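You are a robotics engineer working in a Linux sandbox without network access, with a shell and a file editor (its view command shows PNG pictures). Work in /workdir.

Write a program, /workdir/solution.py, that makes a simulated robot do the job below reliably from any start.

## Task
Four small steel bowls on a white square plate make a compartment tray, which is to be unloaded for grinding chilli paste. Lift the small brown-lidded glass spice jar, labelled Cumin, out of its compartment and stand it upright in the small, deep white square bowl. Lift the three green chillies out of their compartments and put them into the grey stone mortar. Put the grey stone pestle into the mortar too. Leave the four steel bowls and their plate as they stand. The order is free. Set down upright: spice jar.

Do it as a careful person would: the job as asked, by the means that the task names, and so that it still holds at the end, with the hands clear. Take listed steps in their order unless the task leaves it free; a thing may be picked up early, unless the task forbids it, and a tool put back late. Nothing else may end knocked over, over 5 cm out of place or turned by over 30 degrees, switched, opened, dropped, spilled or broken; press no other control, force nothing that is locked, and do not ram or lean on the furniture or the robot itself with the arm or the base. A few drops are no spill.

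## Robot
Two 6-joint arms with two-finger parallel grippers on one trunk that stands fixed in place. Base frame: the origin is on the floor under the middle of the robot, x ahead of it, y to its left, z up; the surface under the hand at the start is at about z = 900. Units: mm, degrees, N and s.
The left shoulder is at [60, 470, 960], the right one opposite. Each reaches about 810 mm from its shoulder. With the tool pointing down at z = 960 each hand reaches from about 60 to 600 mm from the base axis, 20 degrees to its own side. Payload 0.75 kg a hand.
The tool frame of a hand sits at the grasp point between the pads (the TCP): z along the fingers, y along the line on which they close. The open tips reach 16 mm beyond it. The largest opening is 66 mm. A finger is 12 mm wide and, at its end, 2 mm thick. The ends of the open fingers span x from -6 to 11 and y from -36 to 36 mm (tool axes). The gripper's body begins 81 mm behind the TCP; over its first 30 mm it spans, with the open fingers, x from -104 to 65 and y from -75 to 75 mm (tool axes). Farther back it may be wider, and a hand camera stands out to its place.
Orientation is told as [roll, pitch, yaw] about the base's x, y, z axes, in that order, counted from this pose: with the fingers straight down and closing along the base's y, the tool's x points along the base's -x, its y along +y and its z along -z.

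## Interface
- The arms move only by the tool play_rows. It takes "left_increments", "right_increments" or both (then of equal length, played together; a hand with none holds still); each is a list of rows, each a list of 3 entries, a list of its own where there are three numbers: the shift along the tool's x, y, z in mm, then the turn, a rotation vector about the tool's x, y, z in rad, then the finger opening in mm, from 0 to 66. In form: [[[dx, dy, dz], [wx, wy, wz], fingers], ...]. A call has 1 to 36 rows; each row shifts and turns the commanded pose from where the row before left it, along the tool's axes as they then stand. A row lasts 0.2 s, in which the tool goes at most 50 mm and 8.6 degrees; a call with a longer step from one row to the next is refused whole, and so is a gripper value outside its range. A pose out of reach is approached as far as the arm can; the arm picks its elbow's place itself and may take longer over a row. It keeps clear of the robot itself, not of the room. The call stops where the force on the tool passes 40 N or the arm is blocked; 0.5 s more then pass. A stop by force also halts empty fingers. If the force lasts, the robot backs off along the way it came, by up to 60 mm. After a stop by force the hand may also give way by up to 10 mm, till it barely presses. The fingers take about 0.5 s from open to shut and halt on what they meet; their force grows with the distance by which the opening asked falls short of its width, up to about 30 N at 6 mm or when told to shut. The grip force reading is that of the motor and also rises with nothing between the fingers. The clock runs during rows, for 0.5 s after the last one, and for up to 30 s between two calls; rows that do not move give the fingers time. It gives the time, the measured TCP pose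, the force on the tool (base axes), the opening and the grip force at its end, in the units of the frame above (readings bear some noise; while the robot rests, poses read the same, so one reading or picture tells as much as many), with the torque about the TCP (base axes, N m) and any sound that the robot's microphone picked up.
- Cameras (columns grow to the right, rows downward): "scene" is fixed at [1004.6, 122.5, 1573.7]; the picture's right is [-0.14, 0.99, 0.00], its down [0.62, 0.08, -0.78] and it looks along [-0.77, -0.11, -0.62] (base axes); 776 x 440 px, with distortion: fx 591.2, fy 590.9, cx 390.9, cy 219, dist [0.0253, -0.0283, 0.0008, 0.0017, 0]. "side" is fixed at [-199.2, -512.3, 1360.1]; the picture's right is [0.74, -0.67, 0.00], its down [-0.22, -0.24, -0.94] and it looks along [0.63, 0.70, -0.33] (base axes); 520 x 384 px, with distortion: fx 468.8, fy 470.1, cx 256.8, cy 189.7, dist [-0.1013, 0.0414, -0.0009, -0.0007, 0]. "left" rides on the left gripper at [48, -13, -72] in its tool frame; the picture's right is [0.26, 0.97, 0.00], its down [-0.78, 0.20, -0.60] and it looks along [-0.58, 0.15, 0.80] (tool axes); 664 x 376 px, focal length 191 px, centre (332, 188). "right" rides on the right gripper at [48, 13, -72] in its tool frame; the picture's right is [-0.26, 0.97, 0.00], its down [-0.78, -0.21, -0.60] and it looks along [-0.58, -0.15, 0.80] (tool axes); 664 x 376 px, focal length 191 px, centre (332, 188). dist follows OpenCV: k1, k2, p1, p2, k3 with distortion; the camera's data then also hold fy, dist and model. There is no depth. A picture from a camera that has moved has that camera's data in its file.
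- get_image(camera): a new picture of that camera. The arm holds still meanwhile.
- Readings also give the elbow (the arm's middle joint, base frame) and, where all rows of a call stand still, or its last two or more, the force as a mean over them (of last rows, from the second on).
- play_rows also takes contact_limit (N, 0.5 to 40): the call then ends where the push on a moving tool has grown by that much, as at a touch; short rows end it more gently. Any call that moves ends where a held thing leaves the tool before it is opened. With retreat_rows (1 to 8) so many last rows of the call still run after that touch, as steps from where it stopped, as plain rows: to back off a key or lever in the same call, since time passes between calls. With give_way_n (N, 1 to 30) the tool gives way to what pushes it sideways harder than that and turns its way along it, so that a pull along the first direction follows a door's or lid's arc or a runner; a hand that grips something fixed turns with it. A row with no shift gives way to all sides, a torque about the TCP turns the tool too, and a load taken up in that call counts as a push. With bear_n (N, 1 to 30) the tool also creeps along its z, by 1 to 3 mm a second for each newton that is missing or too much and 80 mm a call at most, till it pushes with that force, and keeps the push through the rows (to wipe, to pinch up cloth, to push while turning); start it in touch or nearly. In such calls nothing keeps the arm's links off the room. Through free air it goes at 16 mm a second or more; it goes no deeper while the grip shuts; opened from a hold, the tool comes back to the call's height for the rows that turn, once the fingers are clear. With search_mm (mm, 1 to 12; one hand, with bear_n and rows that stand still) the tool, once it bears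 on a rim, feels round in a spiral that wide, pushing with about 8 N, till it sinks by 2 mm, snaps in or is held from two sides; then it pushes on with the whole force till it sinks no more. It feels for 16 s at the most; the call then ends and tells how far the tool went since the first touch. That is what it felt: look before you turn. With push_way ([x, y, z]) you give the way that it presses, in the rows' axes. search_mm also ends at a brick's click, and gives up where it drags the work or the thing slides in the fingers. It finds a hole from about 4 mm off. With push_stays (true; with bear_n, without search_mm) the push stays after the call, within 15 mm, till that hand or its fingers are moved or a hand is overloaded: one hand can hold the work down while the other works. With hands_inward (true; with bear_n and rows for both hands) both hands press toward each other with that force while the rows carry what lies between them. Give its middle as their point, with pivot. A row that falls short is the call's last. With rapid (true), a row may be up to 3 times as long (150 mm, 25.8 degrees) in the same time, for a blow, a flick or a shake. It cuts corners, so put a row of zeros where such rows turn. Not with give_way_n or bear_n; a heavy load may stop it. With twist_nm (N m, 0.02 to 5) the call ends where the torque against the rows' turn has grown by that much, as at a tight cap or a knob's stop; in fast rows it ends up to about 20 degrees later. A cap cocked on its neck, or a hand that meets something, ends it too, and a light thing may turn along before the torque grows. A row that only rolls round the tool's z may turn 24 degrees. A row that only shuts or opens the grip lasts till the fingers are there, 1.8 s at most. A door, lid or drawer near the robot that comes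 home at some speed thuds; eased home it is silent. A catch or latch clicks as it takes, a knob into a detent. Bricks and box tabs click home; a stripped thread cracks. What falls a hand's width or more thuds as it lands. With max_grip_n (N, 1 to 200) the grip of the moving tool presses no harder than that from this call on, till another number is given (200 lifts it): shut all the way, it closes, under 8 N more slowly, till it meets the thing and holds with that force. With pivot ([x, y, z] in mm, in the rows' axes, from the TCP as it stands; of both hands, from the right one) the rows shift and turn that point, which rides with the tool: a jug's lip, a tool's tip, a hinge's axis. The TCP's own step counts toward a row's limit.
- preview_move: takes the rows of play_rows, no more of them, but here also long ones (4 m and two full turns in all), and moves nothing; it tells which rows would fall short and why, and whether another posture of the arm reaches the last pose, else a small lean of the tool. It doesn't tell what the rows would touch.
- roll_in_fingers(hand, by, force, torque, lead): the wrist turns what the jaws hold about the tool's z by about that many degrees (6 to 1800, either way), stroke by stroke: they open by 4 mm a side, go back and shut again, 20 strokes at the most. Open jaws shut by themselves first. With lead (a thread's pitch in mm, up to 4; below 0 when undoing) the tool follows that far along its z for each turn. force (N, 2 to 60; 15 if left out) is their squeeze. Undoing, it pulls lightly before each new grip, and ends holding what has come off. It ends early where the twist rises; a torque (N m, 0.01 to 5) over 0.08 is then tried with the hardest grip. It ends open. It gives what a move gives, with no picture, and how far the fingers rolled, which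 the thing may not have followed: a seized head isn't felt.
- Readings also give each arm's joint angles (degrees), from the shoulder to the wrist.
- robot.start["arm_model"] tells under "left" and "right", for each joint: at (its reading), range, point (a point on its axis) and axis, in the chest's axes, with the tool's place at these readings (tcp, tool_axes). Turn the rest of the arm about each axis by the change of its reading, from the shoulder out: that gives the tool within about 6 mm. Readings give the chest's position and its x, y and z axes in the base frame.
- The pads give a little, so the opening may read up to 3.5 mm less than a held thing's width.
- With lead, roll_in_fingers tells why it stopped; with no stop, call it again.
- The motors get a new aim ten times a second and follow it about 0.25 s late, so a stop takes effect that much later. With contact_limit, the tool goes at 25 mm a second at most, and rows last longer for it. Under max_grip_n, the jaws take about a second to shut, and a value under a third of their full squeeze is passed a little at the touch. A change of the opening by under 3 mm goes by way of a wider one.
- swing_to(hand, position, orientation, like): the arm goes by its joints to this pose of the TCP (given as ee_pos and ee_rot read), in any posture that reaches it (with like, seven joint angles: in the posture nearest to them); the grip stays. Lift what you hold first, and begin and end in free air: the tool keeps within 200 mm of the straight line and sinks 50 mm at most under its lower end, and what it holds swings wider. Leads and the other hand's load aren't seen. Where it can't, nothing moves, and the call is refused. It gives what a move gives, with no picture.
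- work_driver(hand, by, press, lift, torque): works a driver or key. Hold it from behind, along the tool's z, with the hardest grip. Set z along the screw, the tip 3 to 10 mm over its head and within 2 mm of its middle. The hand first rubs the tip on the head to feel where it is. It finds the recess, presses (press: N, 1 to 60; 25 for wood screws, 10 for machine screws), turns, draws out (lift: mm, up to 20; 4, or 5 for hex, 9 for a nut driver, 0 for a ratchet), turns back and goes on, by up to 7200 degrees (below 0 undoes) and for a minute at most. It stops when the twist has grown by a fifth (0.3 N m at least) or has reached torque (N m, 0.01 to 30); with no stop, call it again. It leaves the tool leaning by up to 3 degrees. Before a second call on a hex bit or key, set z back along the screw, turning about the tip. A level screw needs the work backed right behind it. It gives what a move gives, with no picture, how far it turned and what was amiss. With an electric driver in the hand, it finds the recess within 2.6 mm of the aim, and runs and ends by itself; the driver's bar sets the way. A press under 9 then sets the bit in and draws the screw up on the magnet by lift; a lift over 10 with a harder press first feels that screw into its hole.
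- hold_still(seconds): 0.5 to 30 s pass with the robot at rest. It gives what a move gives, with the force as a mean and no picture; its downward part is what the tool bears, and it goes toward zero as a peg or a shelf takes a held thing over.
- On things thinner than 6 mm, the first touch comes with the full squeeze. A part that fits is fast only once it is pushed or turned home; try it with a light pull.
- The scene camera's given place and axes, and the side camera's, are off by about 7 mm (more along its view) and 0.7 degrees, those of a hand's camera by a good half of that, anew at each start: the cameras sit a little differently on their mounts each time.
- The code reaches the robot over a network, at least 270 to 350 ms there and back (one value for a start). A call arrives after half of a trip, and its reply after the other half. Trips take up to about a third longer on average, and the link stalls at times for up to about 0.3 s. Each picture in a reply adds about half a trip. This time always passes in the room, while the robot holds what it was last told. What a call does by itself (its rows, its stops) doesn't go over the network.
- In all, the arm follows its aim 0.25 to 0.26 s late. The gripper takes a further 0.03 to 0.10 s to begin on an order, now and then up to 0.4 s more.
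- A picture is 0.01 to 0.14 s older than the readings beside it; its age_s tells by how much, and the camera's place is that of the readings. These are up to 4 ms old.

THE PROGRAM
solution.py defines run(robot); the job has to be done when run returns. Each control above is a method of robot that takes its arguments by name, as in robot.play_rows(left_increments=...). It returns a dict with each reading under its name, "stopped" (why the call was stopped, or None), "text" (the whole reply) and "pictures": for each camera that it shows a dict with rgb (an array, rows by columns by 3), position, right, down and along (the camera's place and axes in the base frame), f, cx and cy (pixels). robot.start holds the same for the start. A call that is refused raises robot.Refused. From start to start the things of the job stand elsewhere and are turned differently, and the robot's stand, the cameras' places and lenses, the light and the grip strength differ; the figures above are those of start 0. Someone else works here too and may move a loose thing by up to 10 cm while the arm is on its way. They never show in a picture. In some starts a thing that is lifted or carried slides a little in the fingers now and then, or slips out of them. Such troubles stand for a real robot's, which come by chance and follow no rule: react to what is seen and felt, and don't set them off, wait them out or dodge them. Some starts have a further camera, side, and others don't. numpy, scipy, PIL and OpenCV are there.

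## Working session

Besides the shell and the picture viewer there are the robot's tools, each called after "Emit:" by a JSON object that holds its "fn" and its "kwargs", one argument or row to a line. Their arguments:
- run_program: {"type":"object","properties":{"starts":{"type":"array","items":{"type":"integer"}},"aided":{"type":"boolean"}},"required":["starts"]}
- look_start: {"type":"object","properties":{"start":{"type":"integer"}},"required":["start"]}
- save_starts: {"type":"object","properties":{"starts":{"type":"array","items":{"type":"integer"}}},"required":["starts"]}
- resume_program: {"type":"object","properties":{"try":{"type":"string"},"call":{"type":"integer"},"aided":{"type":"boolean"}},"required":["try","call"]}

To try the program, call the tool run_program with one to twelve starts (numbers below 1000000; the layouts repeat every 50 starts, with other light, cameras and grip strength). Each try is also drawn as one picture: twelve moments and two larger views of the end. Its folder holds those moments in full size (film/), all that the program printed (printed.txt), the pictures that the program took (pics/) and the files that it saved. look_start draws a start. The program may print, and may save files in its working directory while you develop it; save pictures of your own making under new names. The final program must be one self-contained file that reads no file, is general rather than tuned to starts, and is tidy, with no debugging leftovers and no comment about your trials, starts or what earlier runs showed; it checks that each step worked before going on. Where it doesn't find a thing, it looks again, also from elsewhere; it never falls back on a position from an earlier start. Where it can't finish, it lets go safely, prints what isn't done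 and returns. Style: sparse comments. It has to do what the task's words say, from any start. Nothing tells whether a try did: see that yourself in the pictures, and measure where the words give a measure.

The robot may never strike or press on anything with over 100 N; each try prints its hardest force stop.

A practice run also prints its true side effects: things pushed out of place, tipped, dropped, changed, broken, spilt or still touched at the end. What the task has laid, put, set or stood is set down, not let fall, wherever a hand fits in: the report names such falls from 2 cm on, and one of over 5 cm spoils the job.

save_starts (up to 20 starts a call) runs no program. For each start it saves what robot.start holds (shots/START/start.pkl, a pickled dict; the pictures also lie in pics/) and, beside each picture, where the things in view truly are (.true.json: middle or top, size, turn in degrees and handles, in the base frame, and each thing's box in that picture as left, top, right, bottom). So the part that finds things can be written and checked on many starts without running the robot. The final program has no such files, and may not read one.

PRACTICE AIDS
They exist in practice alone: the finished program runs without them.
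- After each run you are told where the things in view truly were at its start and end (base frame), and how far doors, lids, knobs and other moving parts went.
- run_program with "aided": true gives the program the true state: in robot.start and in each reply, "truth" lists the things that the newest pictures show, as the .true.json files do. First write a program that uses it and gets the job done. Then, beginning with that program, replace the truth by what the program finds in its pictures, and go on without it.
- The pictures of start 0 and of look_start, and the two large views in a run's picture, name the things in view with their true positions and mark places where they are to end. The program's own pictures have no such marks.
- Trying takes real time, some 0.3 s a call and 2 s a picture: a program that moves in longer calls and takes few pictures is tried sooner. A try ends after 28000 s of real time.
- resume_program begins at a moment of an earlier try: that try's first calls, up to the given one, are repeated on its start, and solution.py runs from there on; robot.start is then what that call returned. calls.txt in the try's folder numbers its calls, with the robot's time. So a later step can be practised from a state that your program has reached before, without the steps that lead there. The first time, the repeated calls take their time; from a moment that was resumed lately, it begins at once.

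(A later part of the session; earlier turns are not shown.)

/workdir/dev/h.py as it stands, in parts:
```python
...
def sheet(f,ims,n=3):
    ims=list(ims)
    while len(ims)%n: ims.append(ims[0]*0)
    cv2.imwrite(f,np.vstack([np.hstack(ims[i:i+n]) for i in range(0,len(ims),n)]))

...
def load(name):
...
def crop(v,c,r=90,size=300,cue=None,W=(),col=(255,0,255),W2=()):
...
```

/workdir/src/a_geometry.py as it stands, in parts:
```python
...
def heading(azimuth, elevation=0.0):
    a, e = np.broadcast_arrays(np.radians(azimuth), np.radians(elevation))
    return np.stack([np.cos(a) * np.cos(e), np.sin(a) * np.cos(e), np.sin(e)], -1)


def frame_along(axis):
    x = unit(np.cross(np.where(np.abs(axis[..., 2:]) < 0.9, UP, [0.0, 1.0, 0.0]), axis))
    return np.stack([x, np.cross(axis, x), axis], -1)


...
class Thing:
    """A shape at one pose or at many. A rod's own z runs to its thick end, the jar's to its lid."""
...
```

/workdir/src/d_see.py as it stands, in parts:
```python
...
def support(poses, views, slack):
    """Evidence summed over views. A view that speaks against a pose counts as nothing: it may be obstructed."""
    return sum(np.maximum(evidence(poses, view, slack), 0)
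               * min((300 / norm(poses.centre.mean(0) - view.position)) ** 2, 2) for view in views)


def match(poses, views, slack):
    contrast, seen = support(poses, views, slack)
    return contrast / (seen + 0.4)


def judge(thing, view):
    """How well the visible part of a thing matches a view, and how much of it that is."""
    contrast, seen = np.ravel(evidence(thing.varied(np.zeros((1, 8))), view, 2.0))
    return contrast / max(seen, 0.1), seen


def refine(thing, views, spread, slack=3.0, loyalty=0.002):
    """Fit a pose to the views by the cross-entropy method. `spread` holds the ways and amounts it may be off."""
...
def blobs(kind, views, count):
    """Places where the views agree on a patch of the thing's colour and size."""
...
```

```bash
cd /workdir && cat src/f_job.py; cat dev/stub.py dev/spy.py dev/L dev/h.py
```

```text
# ---------------------------------------------------------------- the job

COUNT = {"jar": 1, "chilli": 3, "pestle": 1}
SQUEEZE = {"jar": 22, "chilli": 11, "pestle": 200}
SURE = {"jar": 0.3, "chilli": 0.33, "pestle": 0.37, "mortar": 0.2, "bowl": 0.35}
LEEWAY = {**FREEDOM, "jar": np.array([1, 1, 1, 0.1, 0.1, 0.1, 0, 0])}  # one camera alone misjudges the jar's tilt
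PARKED = np.array([0, -20, 90, 0, 90, 0.0])
HEADROOM = COUNTER + 85

# Viewpoints of the left hand (point, distance, tilt, roll); the right hand mirrors them.
WALL_VIEWS = [((600, 350, 1130), 290, 65, -55), ((620, 200, 1150), 290, 75, 0), ((560, 150, 1100), 290, 60, 55)]
SURVEY_VIEWS = [((370, 300, 930), 400, 10, 55), ((470, 200, 930), 400, 20, 55), ((350, 60, 930), 400, 18, 30),
                ((500, 20, 930), 390, 24, 15), ((370, -110, 930), 400, 30, -45), ((420, 200, 930), 380, 12, -10)]
WIDER_VIEWS = [((280, 400, 910), 330, 0, 20), ((520, 420, 910), 330, 16, 0), ((620, 220, 910), 350, 24, -30),
               ((620, -40, 910), 360, 30, 0), ((440, 100, 910), 310, 0, -70), ((270, 100, 910), 330, 0, -20)]

Grasp = namedtuple("Grasp", "cost arm station q stopovers")


class Job:
    def __init__(self, robot):
        self.robot = robot
        self.arms = [Arm(robot, "right"), Arm(robot, "left")]
        self.eyes = {arm: Eye(arm) for arm in self.arms}
        self.containers, self.compartments, self.loose, self.placed = {}, [], [], []
        self.views, self.failures = [], dict.fromkeys(COUNT, 0)

    def other(self, arm):
        return self.arms[1 - self.arms.index(arm)]

    def obstacles(self):
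        return [*self.containers.values(), *self.compartments, *self.loose, *self.placed]

    def goals(self, arm, kind):
        return goals(arm, kind, self.containers[CONTAINER[kind]], self.placed)

    # moving and looking

    def travel(self, arm, q):
        """Move to a posture by a route that stays above everything on the counter."""
        spheres = hand_spheres(arm.side, OPEN)
        if arm.load is not None:
            spheres = np.r_[spheres, np.insert(arm.load.surface(), 3, 0.0, axis=1)]
        ends = [(joints, arm.forward(joints)[0][2]) for joints in (arm.joints, q)]
        for top in min(ends[0][1], ends[1][1]) + np.arange(0, 240, 15):
            route = [arm.shifted(joints, max(top - height, 0) * UP) for joints, height in ends]
            positions, frames = map(np.array, zip(*map(arm.forward, np.linspace(*route, 16))))
            if clearance(spheres, positions, frames, self.obstacles(), HEADROOM).min() > 20:
                break
        other = self.other(arm)
        mine = np.concatenate([arm.body(joints) for joints in (*np.linspace(*route, 10), q)])
        theirs = other.body(other.joints)
        if (norm(mine[:, None, :3] - theirs[:, :3]) - mine[:, 3:] - theirs[:, 3]).min() < 35:
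            self.stand_aside(other)
        arm.move(*route, q)

    def stand_aside(self, arm):
        if arm.load is None:
            arm.move(arm.raised(arm.joints, max(1130 - arm.pose[0][2], 0)), PARKED)
        else:
            position, frame = arm.pose
            frame = rot("z", 10 * arm.side - arm.joints[0]) @ frame
            aside = arm.inverse(arm.shoulder + 480 * heading(10 * arm.side) + 190 * UP, frame)[0]
            arm.move(arm.shifted(arm.joints, max(1150 - position[2], 0) * UP), aside)

    def view(self, arm):
        return View(self.eyes[arm], self.other(arm))

    def look(self, arm, point, distance, tilt, roll=0):
        self.travel(arm, self.eyes[arm].aimed_at(point, distance, tilt, roll))
        return self.view(arm)

    def tour(self, viewpoints):
        views = []
        for arm in self.arms:
            if norm(self.other(arm).joints - PARKED) > 15:
                self.stand_aside(self.other(arm))
            arm.grip = OPEN
            views += [self.look(arm, (x, -arm.side * y, z), distance, tilt, -arm.side * roll)
                      for (x, y, z), distance, tilt, roll in viewpoints]
        return views

    def watch(self, arm, container):
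        q = self.eyes[arm].aimed_at(container.centre + 75 * UP, 350, 38)
        if np.abs(q - arm.joints).max() > 4 or arm.grip < OPEN:
            arm.grip = OPEN
            self.travel(arm, q)

    # taking stock

    def calibrate(self):
        room = room_frame(self.robot.start["pictures"]["scene"])
        views = self.tour(WALL_VIEWS + SURVEY_VIEWS)
        for eye in self.eyes.values():
            own = [view for view in views if view.eye is eye]
            eye.calibrate_mount(own)
            eye.calibrate_joints(own, room)
            eye.calibrate_colour(own[len(WALL_VIEWS):])
            self.views += own[len(WALL_VIEWS):]
        for view in self.views:
            view.place()
        align(self.arms, [thing for kind in ("bowl", "mortar", "pestle", "jar")
                          for thing, score in find(kind, self.views)[:1] if score > 0.7 * SURE[kind]], self.views)
        for view in self.views:
            view.place()

    def read_views(self):
        """Sort what the views show into loose and placed things."""
        self.containers = {kind: thing for kind in ("bowl", "mortar")
                           for thing, score in find(kind, self.views)[:1] if score > SURE[kind]}
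        delivered, self.loose, self.placed = self.placed, [], []
        for kind, count in COUNT.items():
            container = self.containers.get(CONTAINER[kind])
            if container is None:
                continue
            things = [thing for thing, score in find(kind, self.views, count)
                      if score > SURE[kind] + 0.2 * (kind == "chilli" and juts_from(container, thing))]
            loose = [thing for thing in things[:count] if not is_placed(thing, container)]
            if kind != "jar":
                things = [thing for thing, score in find_inside(kind, container, self.views) if score > 0.2]
            inside = [thing for thing in things if is_placed(thing, container)]
            if kind != "jar":  # rods hide each other in the mortar
                inside = max([thing for thing in delivered if thing.kind == kind], inside, key=len)
            self.loose += loose
            self.placed += inside[:count - len(loose)]

    def lacking(self, things):
        return [kind for kind, count in COUNT.items() for _ in range(count - sum(t.kind == kind for t in things))]

    def take_stock(self):
        if self.views:
            self.views = self.tour(SURVEY_VIEWS)
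        else:
            self.calibrate()
        self.read_views()
        if self.lacking(self.loose + self.placed):
            self.views += self.tour(WIDER_VIEWS)
            self.read_views()
        if not self.compartments:
            self.compartments = [Thing("compartment", [*thing.centre[:2], COUNTER]) for thing in self.loose
                                 if thing.kind != "pestle" and thing.centre[2] > COUNTER + 35]

    def next_things(self):
        """The jar stands in the chillies' way, and the pestle goes in only when all else is seen to be in place."""
        def rank(thing):
            free_tip = min([other.distance(thing.point(-50)[None])[0] for other in self.loose
                            if other is not thing and other.kind == "chilli"] + [20])
            return list(COUNT).index(thing.kind), -free_tip
        things = sorted((thing for thing in self.loose if self.failures[thing.kind] < 2 + 2 * COUNT[thing.kind]), key=rank)
        return [thing for thing in things if thing.kind != "pestle"] or things

    # picking

    def best_grasp(self, thing, at_hand=None, stopovers=None):
        plans = []
        for arm in self.arms:
            cost, station, q = plan_pick(arm, thing, stopovers or self.goals(arm, thing.kind), self.obstacles())
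            plans.append(Grasp(cost - 10 * (arm is at_hand), arm, station, q, stopovers))
        return min(plans, key=lambda plan: plan.cost)

    def choose_grasp(self, thing, at_hand=None):
        """Where no hand can both take a thing and deliver it, it is laid on the counter in between."""
        grasp = self.best_grasp(thing, at_hand)
        if grasp.cost > 55:
            poses, costs = resting_places(thing.kind, self.obstacles())
            costs += [min(self.best_grasp(poses[i]).cost, 999) + 25 for i in range(len(costs))]
            grasp = min(grasp, self.best_grasp(thing, at_hand, (poses, costs)), key=lambda plan: plan.cost)
        if grasp.q is None:
            raise Setback(f"no hand can take the {thing.kind} as it lies")
        return grasp

    def inspect(self, thing, grasp):
        arm = grasp.arm
        arm.grip = OPEN
        self.watch(self.other(arm), self.containers[CONTAINER[thing.kind]])
        views = [self.look(arm, thing.centre, 270, 36), self.look(arm, thing.centre, 260, 0, grasp.q[5])]
        thing, score = fit_either_way(thing, views, 6 * LEEWAY[thing.kind], 5.0)
        if score < SURE[thing.kind]:
            raise Setback(f"the {thing.kind} is not where it was seen")
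        return thing, views

    def pick(self, thing):
        kind, arm, grasp = thing.kind, None, self.choose_grasp(thing)
        for _ in self.arms:
            if grasp.arm is not arm:
                arm = grasp.arm
                thing, views = self.inspect(thing, grasp)
                grasp = self.choose_grasp(thing, arm)
        _, arm, station, q, _ = grasp
        position, frame = arm.forward(q)
        reach = position - thing.point(station)
        arm.grip = gape(kind, station)
        self.travel(arm, arm.shifted(q, -80 * frame[:, 2]))
        for back in (40 if kind == "jar" else 26, 0):
            views += [self.view(arm)] * 2
            thing = refine(thing, views, 4 * LEEWAY[kind])[0]
            if judge(thing, views[-1])[0] < 0.7 * SURE[kind]:
                raise Setback(f"the {kind} has moved")
            q = arm.inverse(thing.point(station) + reach, frame)[0]
            arm.move(arm.shifted(q, -back * frame[:, 2]), step=16)
        arm.settle(q)
        arm.set_grip(0, max_grip_n=SQUEEZE[kind])
        if not 0.3 < arm.opening / thing.shape.width_at(station) < 1.6:
            raise Setback(f"the fingers missed the {kind}")
        arm.take(thing)
        arm.move(arm.shifted(q, 70 * UP), step=18)
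        self.check_load(arm)
        return grasp

    def check_load(self, arm):
        """Make sure that the load is still held, and see how it sits in the fingers now."""
        if not arm.holding:
            raise Setback(f"the {arm.load.kind} has slipped from the fingers")
        position, frame = arm.pose
        thing = arm.load.moved(position, frame)
        turns = (frame * [2, 14, 3]).T
        swings = np.cross(np.radians(turns), thing.centre - position - frame @ PINCH[thing.kind])
        ways = np.zeros((8, 8))
        ways[:3, :3] = 7 * thing.axis, 2 * frame[:, 1], 2 * np.cross(thing.axis, frame[:, 1])
        ways[3:6, :6], ways[6:, 6:] = np.c_[swings, turns], 6 * np.eye(2)
        leeway = LEEWAY[thing.kind]
        seen, score = refine(thing, [self.view(arm)], (ways * leeway[:, None])[leeway > 0], loyalty=0.005)
        if score > 0.25:
            arm.take(seen)

    # placing

    def stands_still(self, container, helper):
        view = self.view(helper)
        return any(score > 0.5 * SURE[thing.kind] and norm(thing.centre - container.centre) < 14
                   for thing, score in find(container.kind, [view])[:1])

    def find_again(self, container, helper):
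        self.stand_aside(self.other(helper))
        views = []
        for shifts in ([(0, 0, 50), (-60, 30, 50), (60, -30, 50)], [(0, 110, 50), (0, -110, 50)]):
            views += [self.look(helper, container.centre + shift, 360, 16) for shift in shifts]
            for thing, score in find(container.kind, views)[:1]:
                if score > SURE[container.kind]:
                    return thing
        raise Setback(f"the {container.kind} is not to be seen")

    def follow(self, container, helper):
        """Check on a container with the free hand; returns whether it stands where it was known to."""
        if self.stands_still(container, helper):
            return True
        seen = self.find_again(container, helper)
        shift = seen.centre - container.centre
        if norm(shift) < 10:
            return True
        self.containers[seen.kind] = seen
        self.placed = [thing.moved(shift * (CONTAINER[thing.kind] == seen.kind), np.eye(3)) for thing in self.placed]
        self.watch(helper, seen)
        return False

    def over(self, arm, q, level):
        """The posture above `q` in which the lowest point of the load is at the given level."""
        return arm.shifted(q, (level - arm.load.moved(*arm.forward(q)).surface()[:, 2].min()) * UP)

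    def deliver(self, arm):
        kind, aim, steady = arm.load.kind, None, False
        for attempt in range(7):
            container = self.containers[CONTAINER[kind]]
            rim = COUNTER + container.shape.high
            q = plan_place(arm, self.goals(arm, kind), self.obstacles())
            if q is None:
                raise Setback(f"the {arm.name} hand cannot bring the {kind} into the {container.kind}")
            if steady and norm(arm.forward(q)[1] - aim).max() < 0.15 * attempt:
                if norm(arm.pose[0] - arm.forward(self.over(arm, q, rim + 35))[0]) > 50:
                    self.travel(arm, self.over(arm, q, rim + 35))
                arm.move(self.over(arm, q, rim + 12), step=18)
                return self.placed.append(self.set_down(arm, q))
            aim = arm.forward(q)[1]
            self.travel(arm, self.over(arm, q, rim + 35))
            self.check_load(arm)
            steady = self.follow(container, self.other(arm))
        raise Setback(f"the {container.kind} does not stay in place")

    def lay_aside(self, arm, places=None):
        q = plan_place(arm, places or resting_places(arm.load.kind, self.obstacles()), self.obstacles())
        if q is None:
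            raise Setback(f"there is no room to lay the {arm.load.kind} down")
        self.travel(arm, arm.shifted(q, 90 * UP))
        arm.move(arm.shifted(q, 45 * UP), step=18)
        self.set_down(arm, q)

    def lower_in_place(self, arm):
        points = arm.load.moved(*arm.pose).surface()
        spheres = np.r_[arm.body(arm.joints), np.insert(points, 3, 0.0, axis=1)]
        depths = np.arange(0, 300, 3)
        gaps = clearance(spheres, -depths[:, None] * UP, np.eye(3)[None], self.obstacles(), COUNTER)
        q, reached = arm.inverse(arm.pose[0] - depths[np.argmax(gaps < 3)] * UP, arm.pose[1])
        if reached:
            self.set_down(arm, q)

    def set_down(self, arm, q):
        arm.move(arm.shifted(q, 30 * UP), q, step=13, free=False)
        if not arm.holding:
            raise Setback(f"the {arm.load.kind} has slipped from the fingers")
        thing = arm.load.moved(*arm.pose)
        self.release(arm)
        return thing

    def release(self, arm):
        arm.load = None
        arm.set_grip(arm.opening + 14, wait=4)
        back = arm.shifted(arm.joints, -32 * arm.pose[1][:, 2])
        arm.move(back, arm.shifted(back, 70 * UP), step=20)

    # the whole

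    def attempt(self, step, *arguments):
        try:
            step(*arguments)
            return True
        except Setback as trouble:
            print(trouble)
            return False

    def transfer(self, thing):
        self.loose.remove(thing)
        grasp = self.pick(thing)
        if grasp.stopovers:
            self.lay_aside(grasp.arm, grasp.stopovers)
        else:
            self.deliver(grasp.arm)

    def free_hands(self):
        for arm in self.arms:
            for way in (self.deliver, self.lay_aside, self.lower_in_place):
                if arm.holding:
                    self.attempt(way, arm)
            if arm.load is not None or arm.pose[0][2] < HEADROOM + 50:
                self.attempt(self.release, arm)

    def carry_out(self):
        for rounds_left in range(14, -1, -1):
            if self.attempt(self.take_stock):
                things = self.next_things()
                if not things or not rounds_left:
                    break
                for thing in things:
                    if not self.attempt(self.transfer, thing):
                        self.failures[thing.kind] += 1
                        break
            self.free_hands()
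        for arm in self.arms:
            self.attempt(self.stand_aside, arm)
        for kind in self.lacking(self.placed):
            print(f"Not done: a {kind} is not known to be in the {CONTAINER[kind]}.")


def run(robot):
    Job(robot).carry_out()
import glob
for n in sorted(glob.glob('/workdir/src/*.py'))+['/workdir/dev/spy.py']:
    exec(compile(open(n).read(),n,'exec'))
# development-only logging wrapped round the real code
import pickle,time,traceback,sys
np.set_printoptions(suppress=True,linewidth=200,precision=1)
_K={'spice jar':'jar','square bowl':'bowl','chilli':'chilli','mortar':'mortar','pestle':'pestle'}
_S=dict(truth=[],clock=0,views=[],moves=[],events=[],depth=0)
_LOG=open('log.txt','w')
def _P(*a): print('%4d'%_S['clock'],*a,file=_LOG,flush=True)
def _t(t):
    c=t.centre; s='%s(%d,%d,%d)'%(t.kind,*c.round())
    if t.kind in COUNT: s+=' az%d el%d'%(np.degrees(np.arctan2(t.axis[1],t.axis[0])),np.degrees(np.arcsin(np.clip(t.axis[2],-1,1))))
    T=[u for u in _S['truth'] if _K.get(u['name'])==t.kind]
    if T:
        u=min(T,key=lambda u:norm(u['centre']-c)); e=c-u['centre']
        if t.kind not in COUNT: e[2]=0
        s+=' err[%d,%d,%d]'%tuple(e.round())
        if t.kind in COUNT: s+=' y%d t%d z%d-%d'%(u['yaw'],u['tilt'],*u['foot_top_z'])
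    return s
def _wrap(owner,name,after=None,before=None):
    f=owner[name] if isinstance(owner,dict) else getattr(owner,name)
    def g(*a,**k):
        caller=sys._getframe(1).f_code.co_name
        if before: before(*a)
        t0=time.process_time(); r=f(*a,**k); _S['dt']=time.process_time()-t0; _S['caller']=caller
        if after: after(r,*a)
        return r
    owner.__setitem__(name,g) if isinstance(owner,dict) else setattr(owner,name,g)
def _state(t): return (t.kind,t.centre,t.frame,t.bend)
def _ev(name,thing,views,**k): _S['events'].append(dict(name=name,thing=thing and _state(thing),views=[v.id for v in views],clock=_S['clock'],**k))
def _view(r,v,*a): v.id=len(_S['views']); v.truth=_S['last']; v.clock=_S['clock']; _S['views'].append(v)
_wrap(View,'__init__',_view)
G=globals()
_wrap(G,'find',lambda r,k,v,*a:_P('  find',k,'v%d/%d'%(v[-1].id,len(v)),*['| %.2f %s'%(s,_t(t) if s>.6*SURE[k] and (i<COUNT.get(k,1) or s>SURE[k]) else '') for i,(t,s) in enumerate(r[:COUNT.get(k,1)+1])]))
_wrap(G,'find_inside',lambda r,k,m,v,*a:(_ev('inside',m,v,kind=k),_P('  inside',k,*['| %.2f %s'%(s,_t(t) if s>.18 else '') for t,s in r[:4]])))
def _refine(r,t,views,*a):
    if _S['caller'] not in('fit_either_way','align','find_inside','find'):
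        _ev(_S['caller'],t,views,out=_state(r[0])); _P('   ',_S['caller'],'v%d'%views[-1].id,'%.2f'%r[1],_t(r[0]),*['%.2f/%.1f'%judge(r[0],v) for v in list(dict.fromkeys(views))[-3:]])
_wrap(G,'refine',_refine)
_wrap(G,'fit_either_way',lambda r,t,views,*a:_S['caller']!='find' and (_ev('inspect',t,views,out=_state(r[0])),_P('    inspect v%d %.2f'%(views[-1].id,r[1]),_t(r[0]),*['%.2f/%.1f'%judge(r[0],v) for v in views])))
_wrap(Job,'choose_grasp',lambda r,*_:_P('    plan',r.arm.name,'%.0f'%r.cost,r.station,r.q.round(),'RELAY' if r.stopovers else '','%.1fs'%_S['dt']))
_wrap(G,'plan_place',lambda q,a,*_:_P('    place',None) if q is None else _P('    place',q.round(),a.forward(q)[0],_t(a.load.moved(*a.forward(q))).split(' err')[0]))
_wrap(G,'align',lambda r,arms,*_:[_P(a.name,a.offset,a.drift) for a in arms])
_wrap(Job,'read_views',lambda r,j:(_ev('stock',None,j.views),_P('STOCK missing',r,'loose',[t.kind for t in j.loose],'placed',[t.kind for t in j.placed])))
_wrap(Job,'pick',before=lambda j,t,*a:_P('PICK',_t(t)))
_wrap(Job,'release',before=lambda j,a,*_:_P('  release at',a.pose[0]))
_wrap(Arm,'set_grip',lambda r,a,*_:_P('    grip',a.grip,'->',a.opening,a.pose[0]))
def _move(r,a,*w):
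    _S['moves'].append(dict(h=a.name,w=w,q=a.joints,cmd=a.command,read=a.read_pose,rq=a.read_joints,play=a.play,trim=a.trim,caller=_S['caller']))
    if _S['caller'] not in('travel','stand_aside'): _P('      move',_S['caller'],'miss',a.pose[0]-a.forward(w[-1])[0],'g',a.opening,'F%d'%norm(a.force))
_wrap(Arm,'move',_move)
_wrap(Setback,'__init__',lambda r,s,*a:_P('SETBACK',*a))
class _Robot:
    def __init__(s,r): s.r=r; s.start=r.start; s.Refused=r.Refused
    def get_image(s,**k):
        r=s.r.get_image(**k); T=_S['last']=r.get('truth',[])
        for t in T:
            U=[u for u in _S['truth'] if u['name']==t['name']]
            if U and t['name'] in('square bowl','mortar','pestle','spice jar'):
                d=np.subtract(t['centre'],U[0]['centre'])
                if norm(d)>3 and abs(d[2])<3 and t['foot_top_z'][0]<912: _P('MOVED',t['name'],d,'yaw',U[0]['yaw'],t['yaw'],'v%d'%len(_S['views']))
        _S['truth']=T+[u for u in _S['truth'] if u['name'] not in [t['name'] for t in T] or (u['name']=='chilli' and all(t['name']!='chilli' or norm(np.subtract(t['centre'],u['centre']))>60 for t in T) and u['foot_top_z'][1]<965)]
        return {'pictures':r['pictures']}
    def __getattr__(s,n):
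        def f(**k):
            r=dict(getattr(s.r,n)(**k)); _S['clock']=r.get('clock',0); r.pop('truth',0)
            x=[k for k in r if 'sound' in k or 'heard' in k]
            if r['stopped'] or x: _P('REPLY',r['stopped'],[(k,r[k]) for k in x],r['left_grip_width'],r['right_grip_width'],r['left_ee_pos'],r['right_ee_pos'])
            return r
        return f
_run=run
def run(robot):
    try:
        _run(_Robot(robot)); T=robot.get_image(camera='scene').get('truth',[]); C={t['name']:t for t in _S['truth']+T}
        for t in T:
            if _K.get(t['name']) in COUNT: _P('FINAL',t['name'],np.subtract(t['centre'],C['square bowl' if 'jar' in t['name'] else 'mortar']['centre'][:2]+[0]).round(),'t',t['tilt'],t['foot_top_z'])
    except Exception: _P(traceback.format_exc()); raise
    finally:
        V=_S['views']; E={v.eye.arm.name:v.eye for v in V}
        pickle.dump(dict(start={k:v for k,v in robot.start.items()},events=_S['events'],moves=_S['moves'],
            eyes={h:dict(shift=e.shift,skew=e.skew,cast=e.cast,white=e.white,offset=e.arm.offset,drift=e.arm.drift) for h,e in E.items()},
            views=[dict({k:x for k,x in v.__dict__.items() if k not in('eye','cues')},h=v.eye.arm.name) for v in V]),open('log.pkl','wb'))
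        _P('END cpu %.0f'%time.process_time())
#!/bin/bash
# L run from to
awk -v a=$2 -v b=$3 '$1>=a && $1<=b' /workdir/runs/$1/log.txt | grep -v 'move \(release\|deliver\)\|release at'"${4:+\\|$4}" | sed 's/  */ /g' | cut -c1-${W:-170}
import sys,pickle,json,time,types,glob,os
for n in sorted(glob.glob('/workdir/src/*.py')): exec(compile(open(n).read(),n,'exec'))
np.set_printoptions(suppress=True,linewidth=200,precision=1)
KIND={'spice jar':'jar','square bowl':'bowl','chilli':'chilli','mortar':'mortar','pestle':'pestle'}
def things(T):
    out=[]
    for t in T:
        k=KIND.get(t['name'])
        if k in('chilli','pestle'): out.append(Thing(k,t['centre'],frame_along(heading(t['yaw']))))
        elif k=='jar': out.append(Thing(k,np.add(t['centre'],[0,0,1.5])))
        elif k: out.append(Thing(k,t['centre'][:2]+[900],rot('z',t['yaw'])))
    return out
def survey_data(s):
    log,st=pickle.load(open(f'/workdir/runs/007_start{s}/log.pkl','rb'))
    rb=types.SimpleNamespace(start=st); A={h:Arm(rb,h) for h in('right','left')}; E={h:Eye(A[h]) for h in A}
    V=[];T={}
    for e in log:
        for t in e['truth']: T[t['name'],tuple(np.round(np.array(t['centre'])/30+.37))]=t
        h=e['cam']
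        if h not in A: continue
        a=A[h]; a.read_joints=e['q'][h]; a.read_pose=a.forward(a.read_joints); a.opening=e['g'][h]
        rb.get_image=lambda camera:dict(pictures={h:e['pic']})
        o=A['left' if h=='right' else 'right']; o.read_joints=e['q'][o.name]; v=View(E[h],o); v.tag=e['tag']; V.append(v)
    return A,E,V,things(T.values())
def draw(v,W,col=(255,0,255),im=None,sc=1):
    if im is None: im=cv2.resize(v.picture['rgb'][:,:,::-1],None,fx=sc,fy=sc,interpolation=cv2.INTER_CUBIC)
    for t in W:
        for cue,pr in PROBES[t.kind].items():
            P=silhouette(t.varied(np.zeros((1,8))),pr,v.position)[0][0]
            for u in (v.project(P)+.5)*sc-.5:
                if abs(u).max()<3000: cv2.circle(im,tuple(u.round().astype(int).tolist()),1,col,-1)
    return im
def sheet(f,ims,n=3):
    ims=list(ims)
    while len(ims)%n: ims.append(ims[0]*0)
    cv2.imwrite(f,np.vstack([np.hstack(ims[i:i+n]) for i in range(0,len(ims),n)]))

def err(t,W):
    u=min((w for w in W if w.kind==t.kind),key=lambda w:norm(w.centre-t.centre))
    a=np.degrees(np.arccos(np.clip(abs(t.frame[:,0]@u.frame[:,0]) if t.kind=='bowl' else t.axis@u.axis,-1,1)))
    return '%d,%d,%d/%d'%(*(t.centre-u.centre).round(),round(a))

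def load(name):
    d=sorted(glob.glob(f'/workdir/runs/*{name}'))[-1] if '_' not in str(name) else f'/workdir/runs/{name}'
    L=pickle.load(open(d+'/log.pkl','rb'))
    rb=types.SimpleNamespace(start=L['start']); A={h:Arm(rb,h) for h in('right','left')}; E={h:Eye(A[h]) for h in A}
    for h,e in L['eyes'].items():
        A[h].offset=e.pop('offset'); A[h].displace(e.pop('drift')); E[h].__dict__.update(e)
    V=[]
    for x in L['views']:
        v=View.__new__(View); v.__dict__.update(x); v.eye=E[x['h']]; V.append(v)
    return A,E,V,L
def th(s): return Thing(*s)
def crop(v,c,r=90,size=300,cue=None,W=(),col=(255,0,255),W2=()):
    c=np.array(c,float); u=v.project(c); h=r*v.eye.focal/max((c-v.position)@v.axes[2],30); s=size/2/h
    M=np.array([[s,0,size/2-s*u[0]],[0,s,size/2-s*u[1]]])
    im=v.picture['rgb'][:,:,::-1]
    if cue:
        q=v.cues[cue]; im=np.repeat((np.nan_to_num(q)*255).astype(np.uint8)[...,None],3,2); im[np.isnan(q)]=(90,0,0)
    im=cv2.warpAffine(np.ascontiguousarray(im),M,(size,size),flags=cv2.INTER_LINEAR)
    for WW,cc in((W,col),(W2,(0,255,255))):
      for t in WW:
        for cue,pr in PROBES[t.kind].items():
            for p in v.project(silhouette(t.varied(np.zeros((1,8))),pr,v.position)[0][0]):
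                p=M@np.r_[p,1]
                if abs(p).max()<3000: cv2.circle(im,tuple(p.round().astype(int).tolist()),1,cc,-1)
    cv2.putText(im,str(v.id)+v.h[0],(3,14),0,.5,(0,255,255),1)
    return im
```

```bash
cd /workdir && cat dev/c.py dev/e.py; grep -n "find mortar\|find bowl" runs/010_start3/log.txt runs/010_start10/log.txt runs/010_start4/log.txt | sed 's/  */ /g' | cut -c1-150
```

```text
# c.py RUN x,y,z r cue|- ids...
from h import *
A,E,V,L=load(sys.argv[1]); c=eval(sys.argv[2]); r=float(sys.argv[3]); cue=sys.argv[4]
ims=[]
for i in sys.argv[5:]:
    v=V[int(i)]; ims.append(crop(v,c,r,240))
    if cue!='-': ims.append(crop(v,c,r,240,cue))
sheet('/workdir/dev/g1.png',ims,min(6,len(ims)))
# e.py RUN ids... : full pictures with the event fits drawn and the masks
from h import *
A,E,V,L=load(sys.argv[1]); ims=[]
for i in map(int,sys.argv[2:]):
    v=V[i]; W=[th(e['out']) for e in L['events'] if i in e['views'][-2:] and 'out' in e][:2]
    im=draw(v,W); m=np.isnan(v.cues['green']).astype(np.uint8); im[cv2.morphologyEx(m,cv2.MORPH_GRADIENT,np.ones((2,2)))>0]=(255,120,0)
    cv2.putText(im,str(v.id)+v.h[0],(3,14),0,.5,(0,255,255),1); ims.append(im)
sheet('/workdir/dev/g1.png',ims,2)
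runs/010_start3/log.txt:1: 78 find bowl v17/12 | 0.61 bowl(334,57,900) err[-2,0,0] | 0.23 
runs/010_start3/log.txt:2: 78 find mortar v17/12 | 0.37 mortar(516,39,900) err[-3,1,0]
runs/010_start3/log.txt:7: 78 find bowl v17/12 | 0.80 bowl(335,57,900) err[-1,0,0] | 0.25 
runs/010_start3/log.txt:8: 78 find mortar v17/12 | 0.45 mortar(518,39,900) err[-1,1,0]
runs/010_start3/log.txt:28: 123 find bowl v24/1 | 0.46 bowl(335,57,900) err[-1,0,0] | 0.22 
runs/010_start3/log.txt:48: 167 find mortar v31/1 | 0.27 mortar(519,37,900) err[0,-1,0]
runs/010_start3/log.txt:69: 216 find mortar v38/1 | 0.29 mortar(519,37,900) err[0,-1,0]
runs/010_start3/log.txt:89: 262 find mortar v45/1
runs/010_start3/log.txt:90: 276 find mortar v48/3 | 0.14 mortar(558,23,900) err[39,-15,0] | 0.08 
runs/010_start3/log.txt:91: 282 find mortar v50/5 | 0.12 | 0.11 
runs/010_start3/log.txt:95: 288 find mortar v52/1
runs/010_start3/log.txt:96: 301 find mortar v55/3
runs/010_start3/log.txt:97: 308 find mortar v57/5 | 0.16 mortar(653,-383,900) err[134,-421,0] | 0.12 
runs/010_start3/log.txt:109: 383 find bowl v69/12 | 0.24 bowl(648,277,900) err[312,220,0]
runs/010_start3/log.txt:110: 383 find mortar v69/12 | 0.42 mortar(518,39,900) err[-1,1,0] | 0.07 
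runs/010_start3/log.txt:116: 440 find bowl v81/24 | 0.16 | 0.03 
runs/010_start3/log.txt:117: 440 find mortar v81/24 | 0.44 mortar(518,38,900) err[-1,0,0] | 0.07 
runs/010_start3/log.txt:136: 493 find mortar v88/1 | 0.23 mortar(518,39,900) err[-1,1,0]
runs/010_start3/log.txt:143: 556 find bowl v100/12 | 0.25 bowl(648,278,900) err[312,221,0]
runs/010_start3/log.txt:144: 556 find mortar v100/12 | 0.39 mortar(518,38,900) err[-1,0,0] | 0.08 
runs/010_start3/log.txt:150: 615 find bowl v112/24 | 0.16 | 0.06 
runs/010_start3/log.txt:151: 615 find mortar v112/24 | 0.41 mortar(519,38,900) err[0,0,0] | 0.07 
runs/010_start10/log.txt:1: 82 find bowl v17/12 | 0.57 bowl(374,95,900) err[4,3,0] | 0.22 
runs/010_start10/log.txt:2: 82 find mortar v17/12 | 0.37 mortar(542,111,900) err[4,6,0]
runs/010_start10/log.txt:7: 82 find bowl v17/12 | 0.73 bowl(371,95,900) err[1,3,0] | 0.23 
runs/010_start10/log.txt:8: 82 find mortar v17/12 | 0.43 mortar(539,109,900) err[1,4,0]
runs/010_start10/log.txt:28: 125 find bowl v24/1 | 0.29 bowl(432,-80,900) err[62,-172,0] | 0.21 
runs/010_start10/log.txt:29: 138 find bowl v27/3 | 0.68 bowl(370,95,900) err[0,3,0] | 0.34 
runs/010_start10/log.txt:49: 190 find mortar v34/1 | 0.35 mortar(537,107,900) err[-1,2,0]
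runs/010_start10/log.txt:69: 238 find mortar v41/1 | 0.32 mortar(537,106,900) err[-1,1,0]
runs/010_start10/log.txt:89: 288 find mortar v48/1 | 0.11 | 0.11 
runs/010_start10/log.txt:90: 304 find mortar v51/3 | 0.14 mortar(579,117,900) err[41,12,0] | 0.12 
runs/010_start10/log.txt:91: 311 find mortar v53/5 | 0.14 mortar(579,117,900) err[41,12,0] | 0.14 
runs/010_start10/log.txt:95: 323 find mortar v55/1 | 0.23 mortar(532,110,900) err[-6,5,0]
runs/010_start10/log.txt:104: 382 find bowl v67/12 | 0.22 bowl(695,324,900) err[325,232,0] | 0.14 
runs/010_start10/log.txt:105: 382 find mortar v67/12 | 0.12 | 0.07 
runs/010_start10/log.txt:107: 436 find bowl v79/24 | 0.19 | 0.12 
runs/010_start10/log.txt:108: 436 find mortar v79/24 | 0.11 | 0.09 
runs/010_start4/log.txt:1: 76 find bowl v17/12 | 0.70 bowl(316,70,900) err[4,0,0] | 0.23 
runs/010_start4/log.txt:2: 76 find mortar v17/12 | 0.38 mortar(521,32,900) err[3,2,0] | 0.08 
runs/010_start4/log.txt:7: 76 find bowl v17/12 | 0.79 bowl(315,71,900) err[3,1,0] | 0.24 
runs/010_start4/log.txt:8: 76 find mortar v17/12 | 0.46 mortar(521,31,900) err[3,1,0] | 0.08 
runs/010_start4/log.txt:28: 125 find bowl v24/1
runs/010_start4/log.txt:29: 141 find bowl v27/3 | 0.69 bowl(314,70,900) err[2,0,0] | 0.17 
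runs/010_start4/log.txt:49: 194 find mortar v34/1 | 0.33 mortar(521,29,900) err[3,-1,0]
runs/010_start4/log.txt:69: 243 find mortar v41/1 | 0.33 mortar(522,29,900) err[4,-1,0]
runs/010_start4/log.txt:72: 247 find mortar v43/1 | 0.31 mortar(522,29,900) err[4,-1,0]
runs/010_start4/log.txt:93: 296 find mortar v50/1 | 0.32 mortar(522,30,900) err[4,0,0]
runs/010_start4/log.txt:100: 358 find bowl v62/12 | 0.38 bowl(319,74,900) err[7,4,0] | 0.24 
runs/010_start4/log.txt:101: 358 find mortar v62/12 | 0.42 mortar(521,31,900) err[3,1,0] | 0.07 
runs/010_start4/log.txt:112: 437 find bowl v76/12 | 0.39 bowl(320,74,900) err[8,4,0] | 0.26 
runs/010_start4/log.txt:113: 437 find mortar v76/12 | 0.42 mortar(522,31,900) err[4,1,0] | 0.08 
runs/010_start4/log.txt:133: 485 find bowl v83/1 | 0.50 bowl(313,71,900) err[1,1,0] | 0.31 
runs/010_start4/log.txt:158: 635 find mortar v92/1
runs/010_start4/log.txt:159: 652 find mortar v95/3 | 0.43 mortar(521,31,900) err[3,1,0] | 0.09 
runs/010_start4/log.txt:166: 721 find bowl v107/12 | 0.74 bowl(318,76,900) err[3,0,0] | 0.24 
runs/010_start4/log.txt:167: 721 find mortar v107/12 | 0.42 mortar(521,31,900) err[3,1,0] | 0.09 
runs/010_start4/log.txt:174: 782 find bowl v119/24 | 0.77 bowl(318,76,900) err[3,0,0] | 0.17 
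runs/010_start4/log.txt:175: 782 find mortar v119/24 | 0.46 mortar(521,30,900) err[3,0,0] | 0.07 
runs/010_start4/log.txt:195: 830 find mortar v126/1 | 0.23 mortar(520,30,900) err[2,0,0]
runs/010_start4/log.txt:202: 895 find bowl v138/12 | 0.71 bowl(318,76,900) err[3,0,0] | 0.25 
runs/010_start4/log.txt:203: 895 find mortar v138/12 | 0.38 mortar(521,31,900) err[3,1,0] | 0.09 
runs/010_start4/log.txt:210: 955 find bowl v150/24 | 0.75 bowl(318,76,900) err[3,0,0] | 0.17 
runs/010_start4/log.txt:211: 955 find mortar v150/24 | 0.41 mortar(521,30,900) err[3,0,0]
```

```bash
cd /workdir/dev && export OMP_NUM_THREADS=1 OPENBLAS_NUM_THREADS=1 && python c.py 010_start3 519,38,960 130 stone 31 38 45 46 47 48 && cp g1.png g2.png && python c.py 010_start10 538,105,960 130 stone 41 48 55 58 59 63 && python -c "
import cv2,numpy as np
cv2.imwrite('g1.png',np.vstack([cv2.imread('g2.png'),cv2.imread('g1.png')]))"
```

```text
(no output)
```

View /workdir/dev/g1.png

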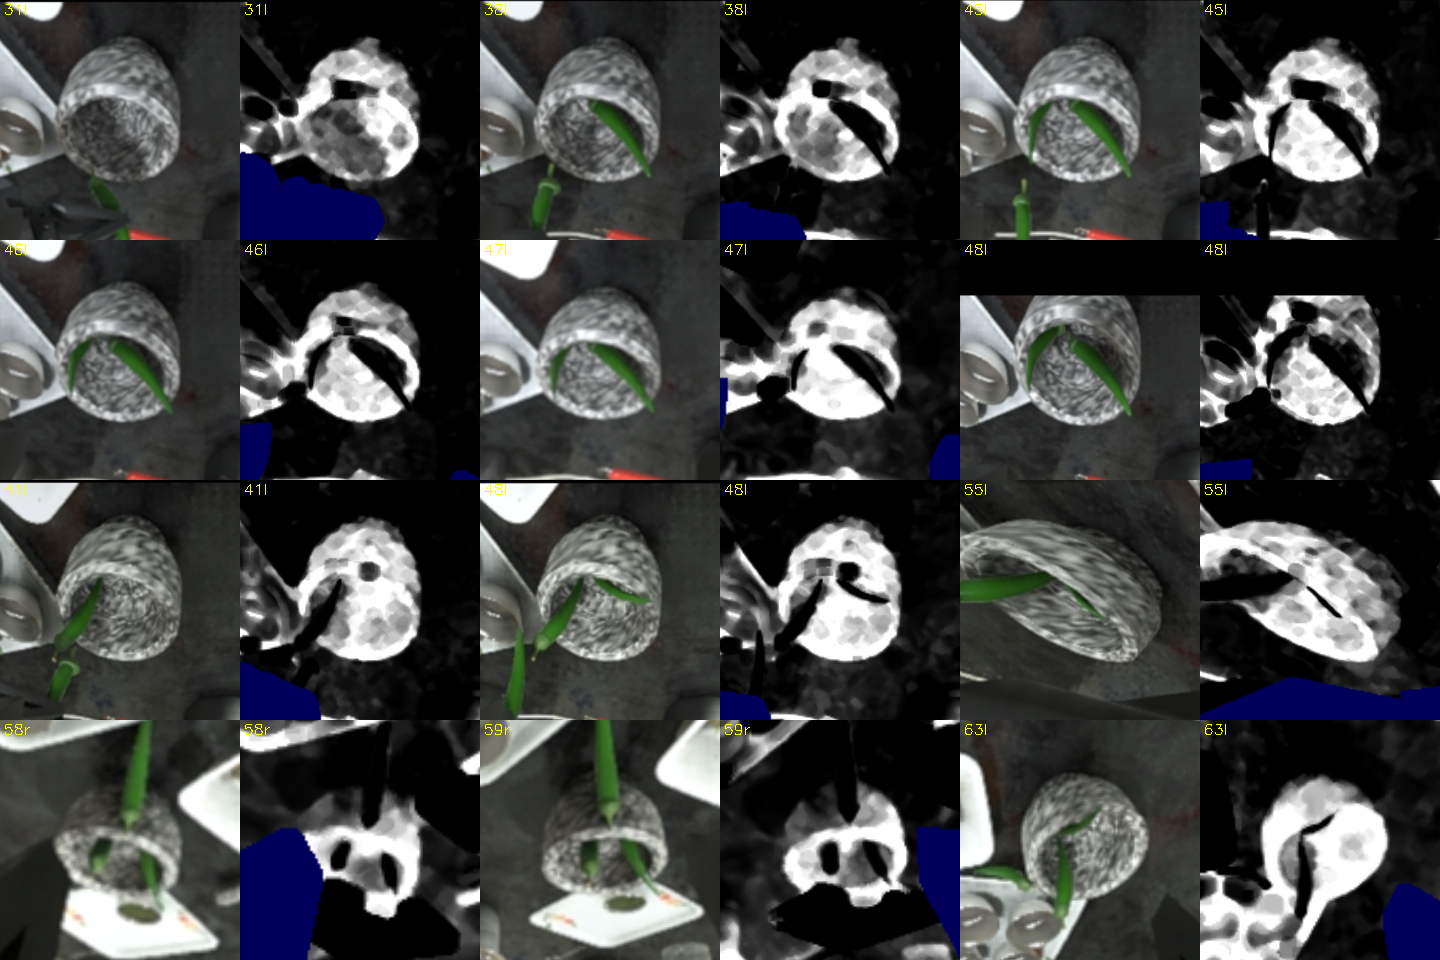

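```bash
cd /workdir/dev && export OMP_NUM_THREADS=1 OPENBLAS_NUM_THREADS=1 && python c.py 010_start4 312,70,960 110 white 53 54 55 59 60 61 && cp g1.png g2.png && python c.py 010_start4 312,70,960 110 lid 53 54 55 59 60 61 && python -c "
import cv2,numpy as np
cv2.imwrite('g1.png',np.vstack([cv2.imread('g2.png'),cv2.imread('g1.png')]))"; ./L 010_start4 350 480
```

```text
 358 find bowl v62/12 | 0.38 bowl(319,74,900) err[7,4,0] | 0.24 
 358 find mortar v62/12 | 0.42 mortar(521,31,900) err[3,1,0] | 0.07 
 358 find jar v62/12 | 0.33 jar(334,56,973) az131 el29 err[27,-25,20] y-88 t0 z903-1003 | 0.21 
 358 find chilli v62/12 | 0.56 chilli(498,30,989) az-103 el1 err[-1,-1,0] y-104 t162 z977-1000 | 0.50 chilli(511,19,973) az-148 el37 err[-18,2,12] y9 t57 z914-1009 | 0.34
 358 inside chilli | 0.46 chilli(519,20,965) az35 el-34 err[-10,3,4] y9 t57 z914-1009 | 0.36 chilli(519,60,976) az-53 el-42 err[7,7,12] y-130 t130 z913-1016
 358 find pestle v62/12 | 0.54 pestle(370,227,921) az142 el2 err[-1,3,2] y143 t0 z900-939 | 0.30 
 358 inside pestle | 0.08 
 358 STOCK missing None loose ['jar', 'chilli', 'pestle'] placed ['chilli', 'chilli']
 358 PICK jar(334,56,973) az131 el29 err[27,-25,20] y-88 t0 z903-1003
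 358 plan left 11 12 [-57. 10. 97. 0. 48. 168.] 0.1s
 382 inspect v64 0.27 jar(334,53,970) az132 el30 err[27,-28,17] y-88 t0 z903-1003 0.68/1.0 0.04/1.0
 382 SETBACK the jar is not where it was seen
 437 find bowl v76/12 | 0.39 bowl(320,74,900) err[8,4,0] | 0.26 
 437 find mortar v76/12 | 0.42 mortar(522,31,900) err[4,1,0] | 0.08 
 437 find jar v76/12 | 0.33 jar(333,56,974) az130 el29 err[26,-25,21] y-88 t0 z903-1003 | 0.21 
 437 find chilli v76/12 | 0.55 chilli(497,30,990) az-103 el1 err[-2,-1,1] y-104 t162 z977-1000 | 0.34 chilli(564,17,983) az-50 el-48 err[35,0,22] y9 t57 z914-1009 | 0.34 
 437 inside chilli | 0.47 chilli(519,20,966) az36 el-34 err[-10,3,5] y9 t57 z914-1009 | 0.37 chilli(518,60,977) az-51 el-42 err[6,7,13] y-130 t130 z913-1016
 437 find pestle v76/12 | 0.51 pestle(370,226,921) az143 el2 err[-1,2,2] y143 t0 z900-939 | 0.29 
 437 inside pestle | 0.09 
 437 STOCK missing None loose ['jar', 'chilli', 'pestle'] placed ['chilli', 'chilli']
 437 PICK jar(333,56,974) az130 el29 err[26,-25,21] y-88 t0 z903-1003
 437 plan left 12 12 [-60. 8. 100. 11. 43. 168.] 0.1s
 462 inspect v78 0.32 jar(334,51,969) az129 el29 err[27,-30,16] y-88 t0 z903-1003 0.70/1.0 0.12/1.0
 462 plan left 14 42 [-60. 4. 104. 11. 43. 167.] 0.1s
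 467 pick v79 0.44 jar(333,53,970) az128 el29 err[26,-28,17] y-88 t0 z903-1003 0.70/1.0 0.25/1.0 0.51/1.0
 469 move pick miss [-1. 0.4 -0.5] g 66.0 F5
 469 pick v80 0.46 jar(333,52,969) az128 el29 err[26,-29,16] y-88 t0 z903-1003 0.24/1.0 0.53/1.0 0.52/1.0
 472 move pick miss [-0.8 0.3 0.2] g 66.0 F6
 474 grip 0.0 -> 39.7 [307.9 83.6 990.5]
 477 move pick miss [ 2.2 1.1 -5.7] g 39.7 F10
 477 check_load v81 0.00 jar(332,60,1040) az128 el21 err[24,-26,21] y-88 t8 z966-1073 -0.28/0.6
 477 place [-56. 5. 102. -0. 41. 0.] [320.9 73. 996.4] jar(321,73,951) az160 el88
```

View /workdir/dev/g1.png

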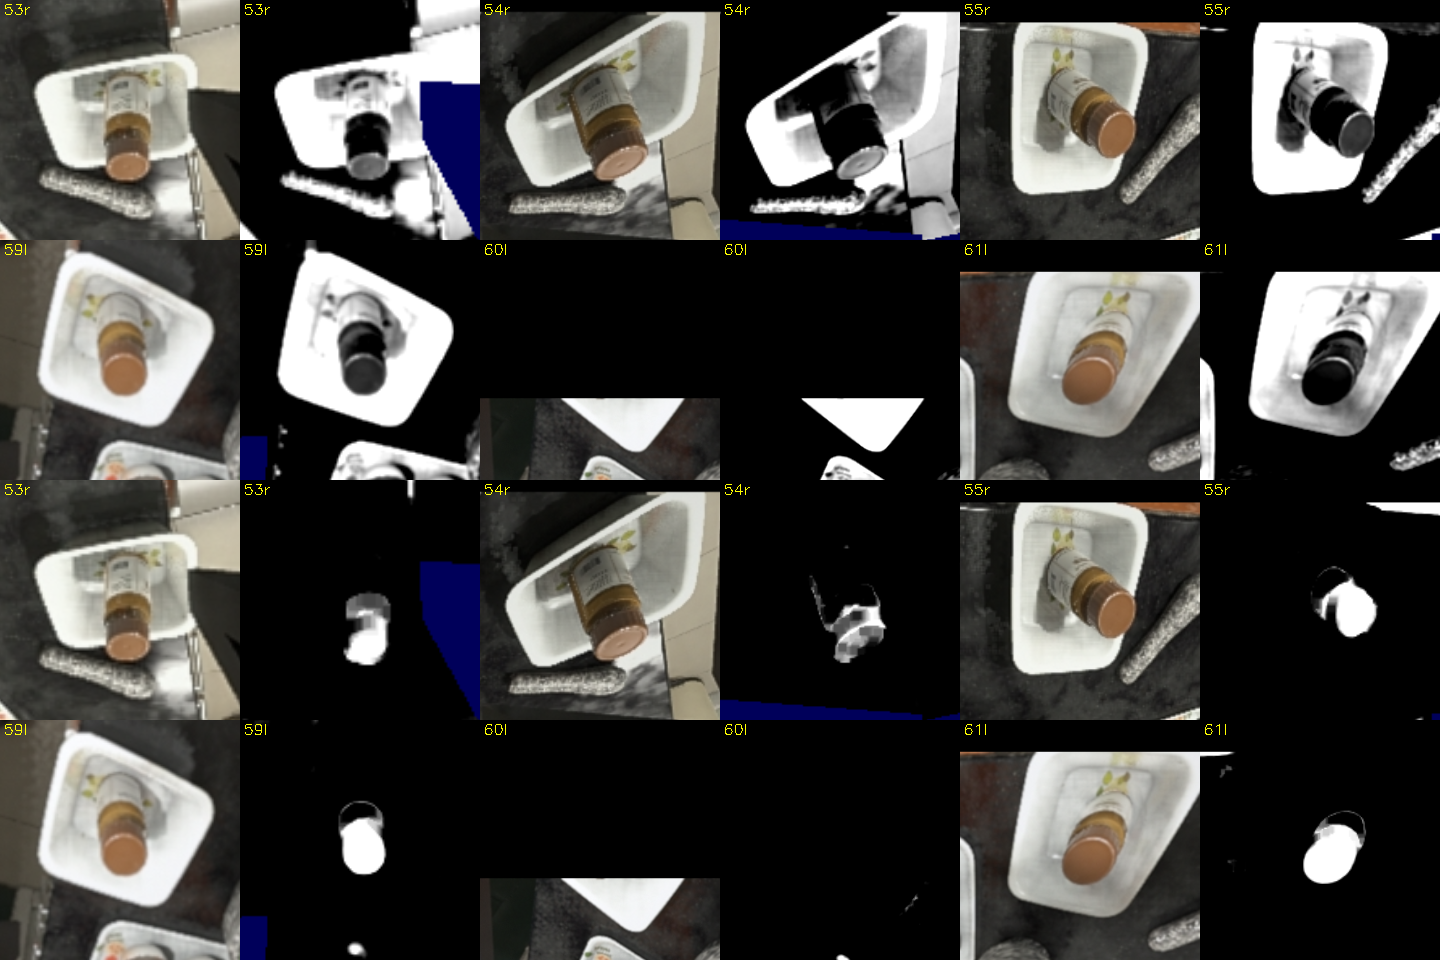

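```bash
cd /workdir/dev && export OMP_NUM_THREADS=1 OPENBLAS_NUM_THREADS=1 && cat > j1.py <<'E'
from h import *
A,E,V,L=load('010_start4')
W=V[51:63]
t=Thing('jar',[309,82,954.5]); f=Thing('jar',[334,56,973],frame_along(heading(131,29)))
for x in (t,f):
    print(match(x[None],W,1.5),match(x[None],W,8),support(x[None],W,8),['%.2f/%.1f'%judge(x,v) for v in W])
print(blobs('jar',W,12))
r=refine(t,W,7*FREEDOM['jar'],8); print(r[0].centre,r[0].axis*100,r[1])
sheet('g1.png',[crop(V[i],t.centre,80,240,c,[t],W2=[f]) for c in (None,'brown') for i in (53,54,55,56,59,61)],6)
E
python j1.py
```

```text
[0.4] [0.6] [[3.1]
 [5.1]] ['0.24/1.0', '-0.22/0.2', '0.39/1.0', '0.15/1.0', '0.47/1.0', '0.42/1.0', '0.38/1.0', '0.10/0.2', '0.62/1.0', '0.00/0.0', '0.55/1.0', '0.51/1.0']
[0.3] [0.6] [[3.5]
 [5.8]] ['0.26/1.0', '-0.25/0.5', '0.27/1.0', '0.29/1.0', '0.46/1.0', '0.50/1.0', '0.30/1.0', '0.28/0.1', '0.52/1.0', '0.17/0.3', '0.47/1.0', '0.34/1.0']
[[ 308.   80.  991.]
 [ 314.  176.  921.]
 [ 362. -106.  921.]
 [ 200.   32.  951.]
 [ 200.   14.  951.]
 [ 242.  218.  951.]
 [ 542.  344.  921.]
 [ 242.  212.  921.]
 [ 722.  266.  921.]
 [ 200.  -70.  951.]
 [ 218.  146.  921.]
 [ 212. -154.  921.]]
[306.9  85.2 951.7] [ 5.6 -4.7 99.7] 0.4232713960497495
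```

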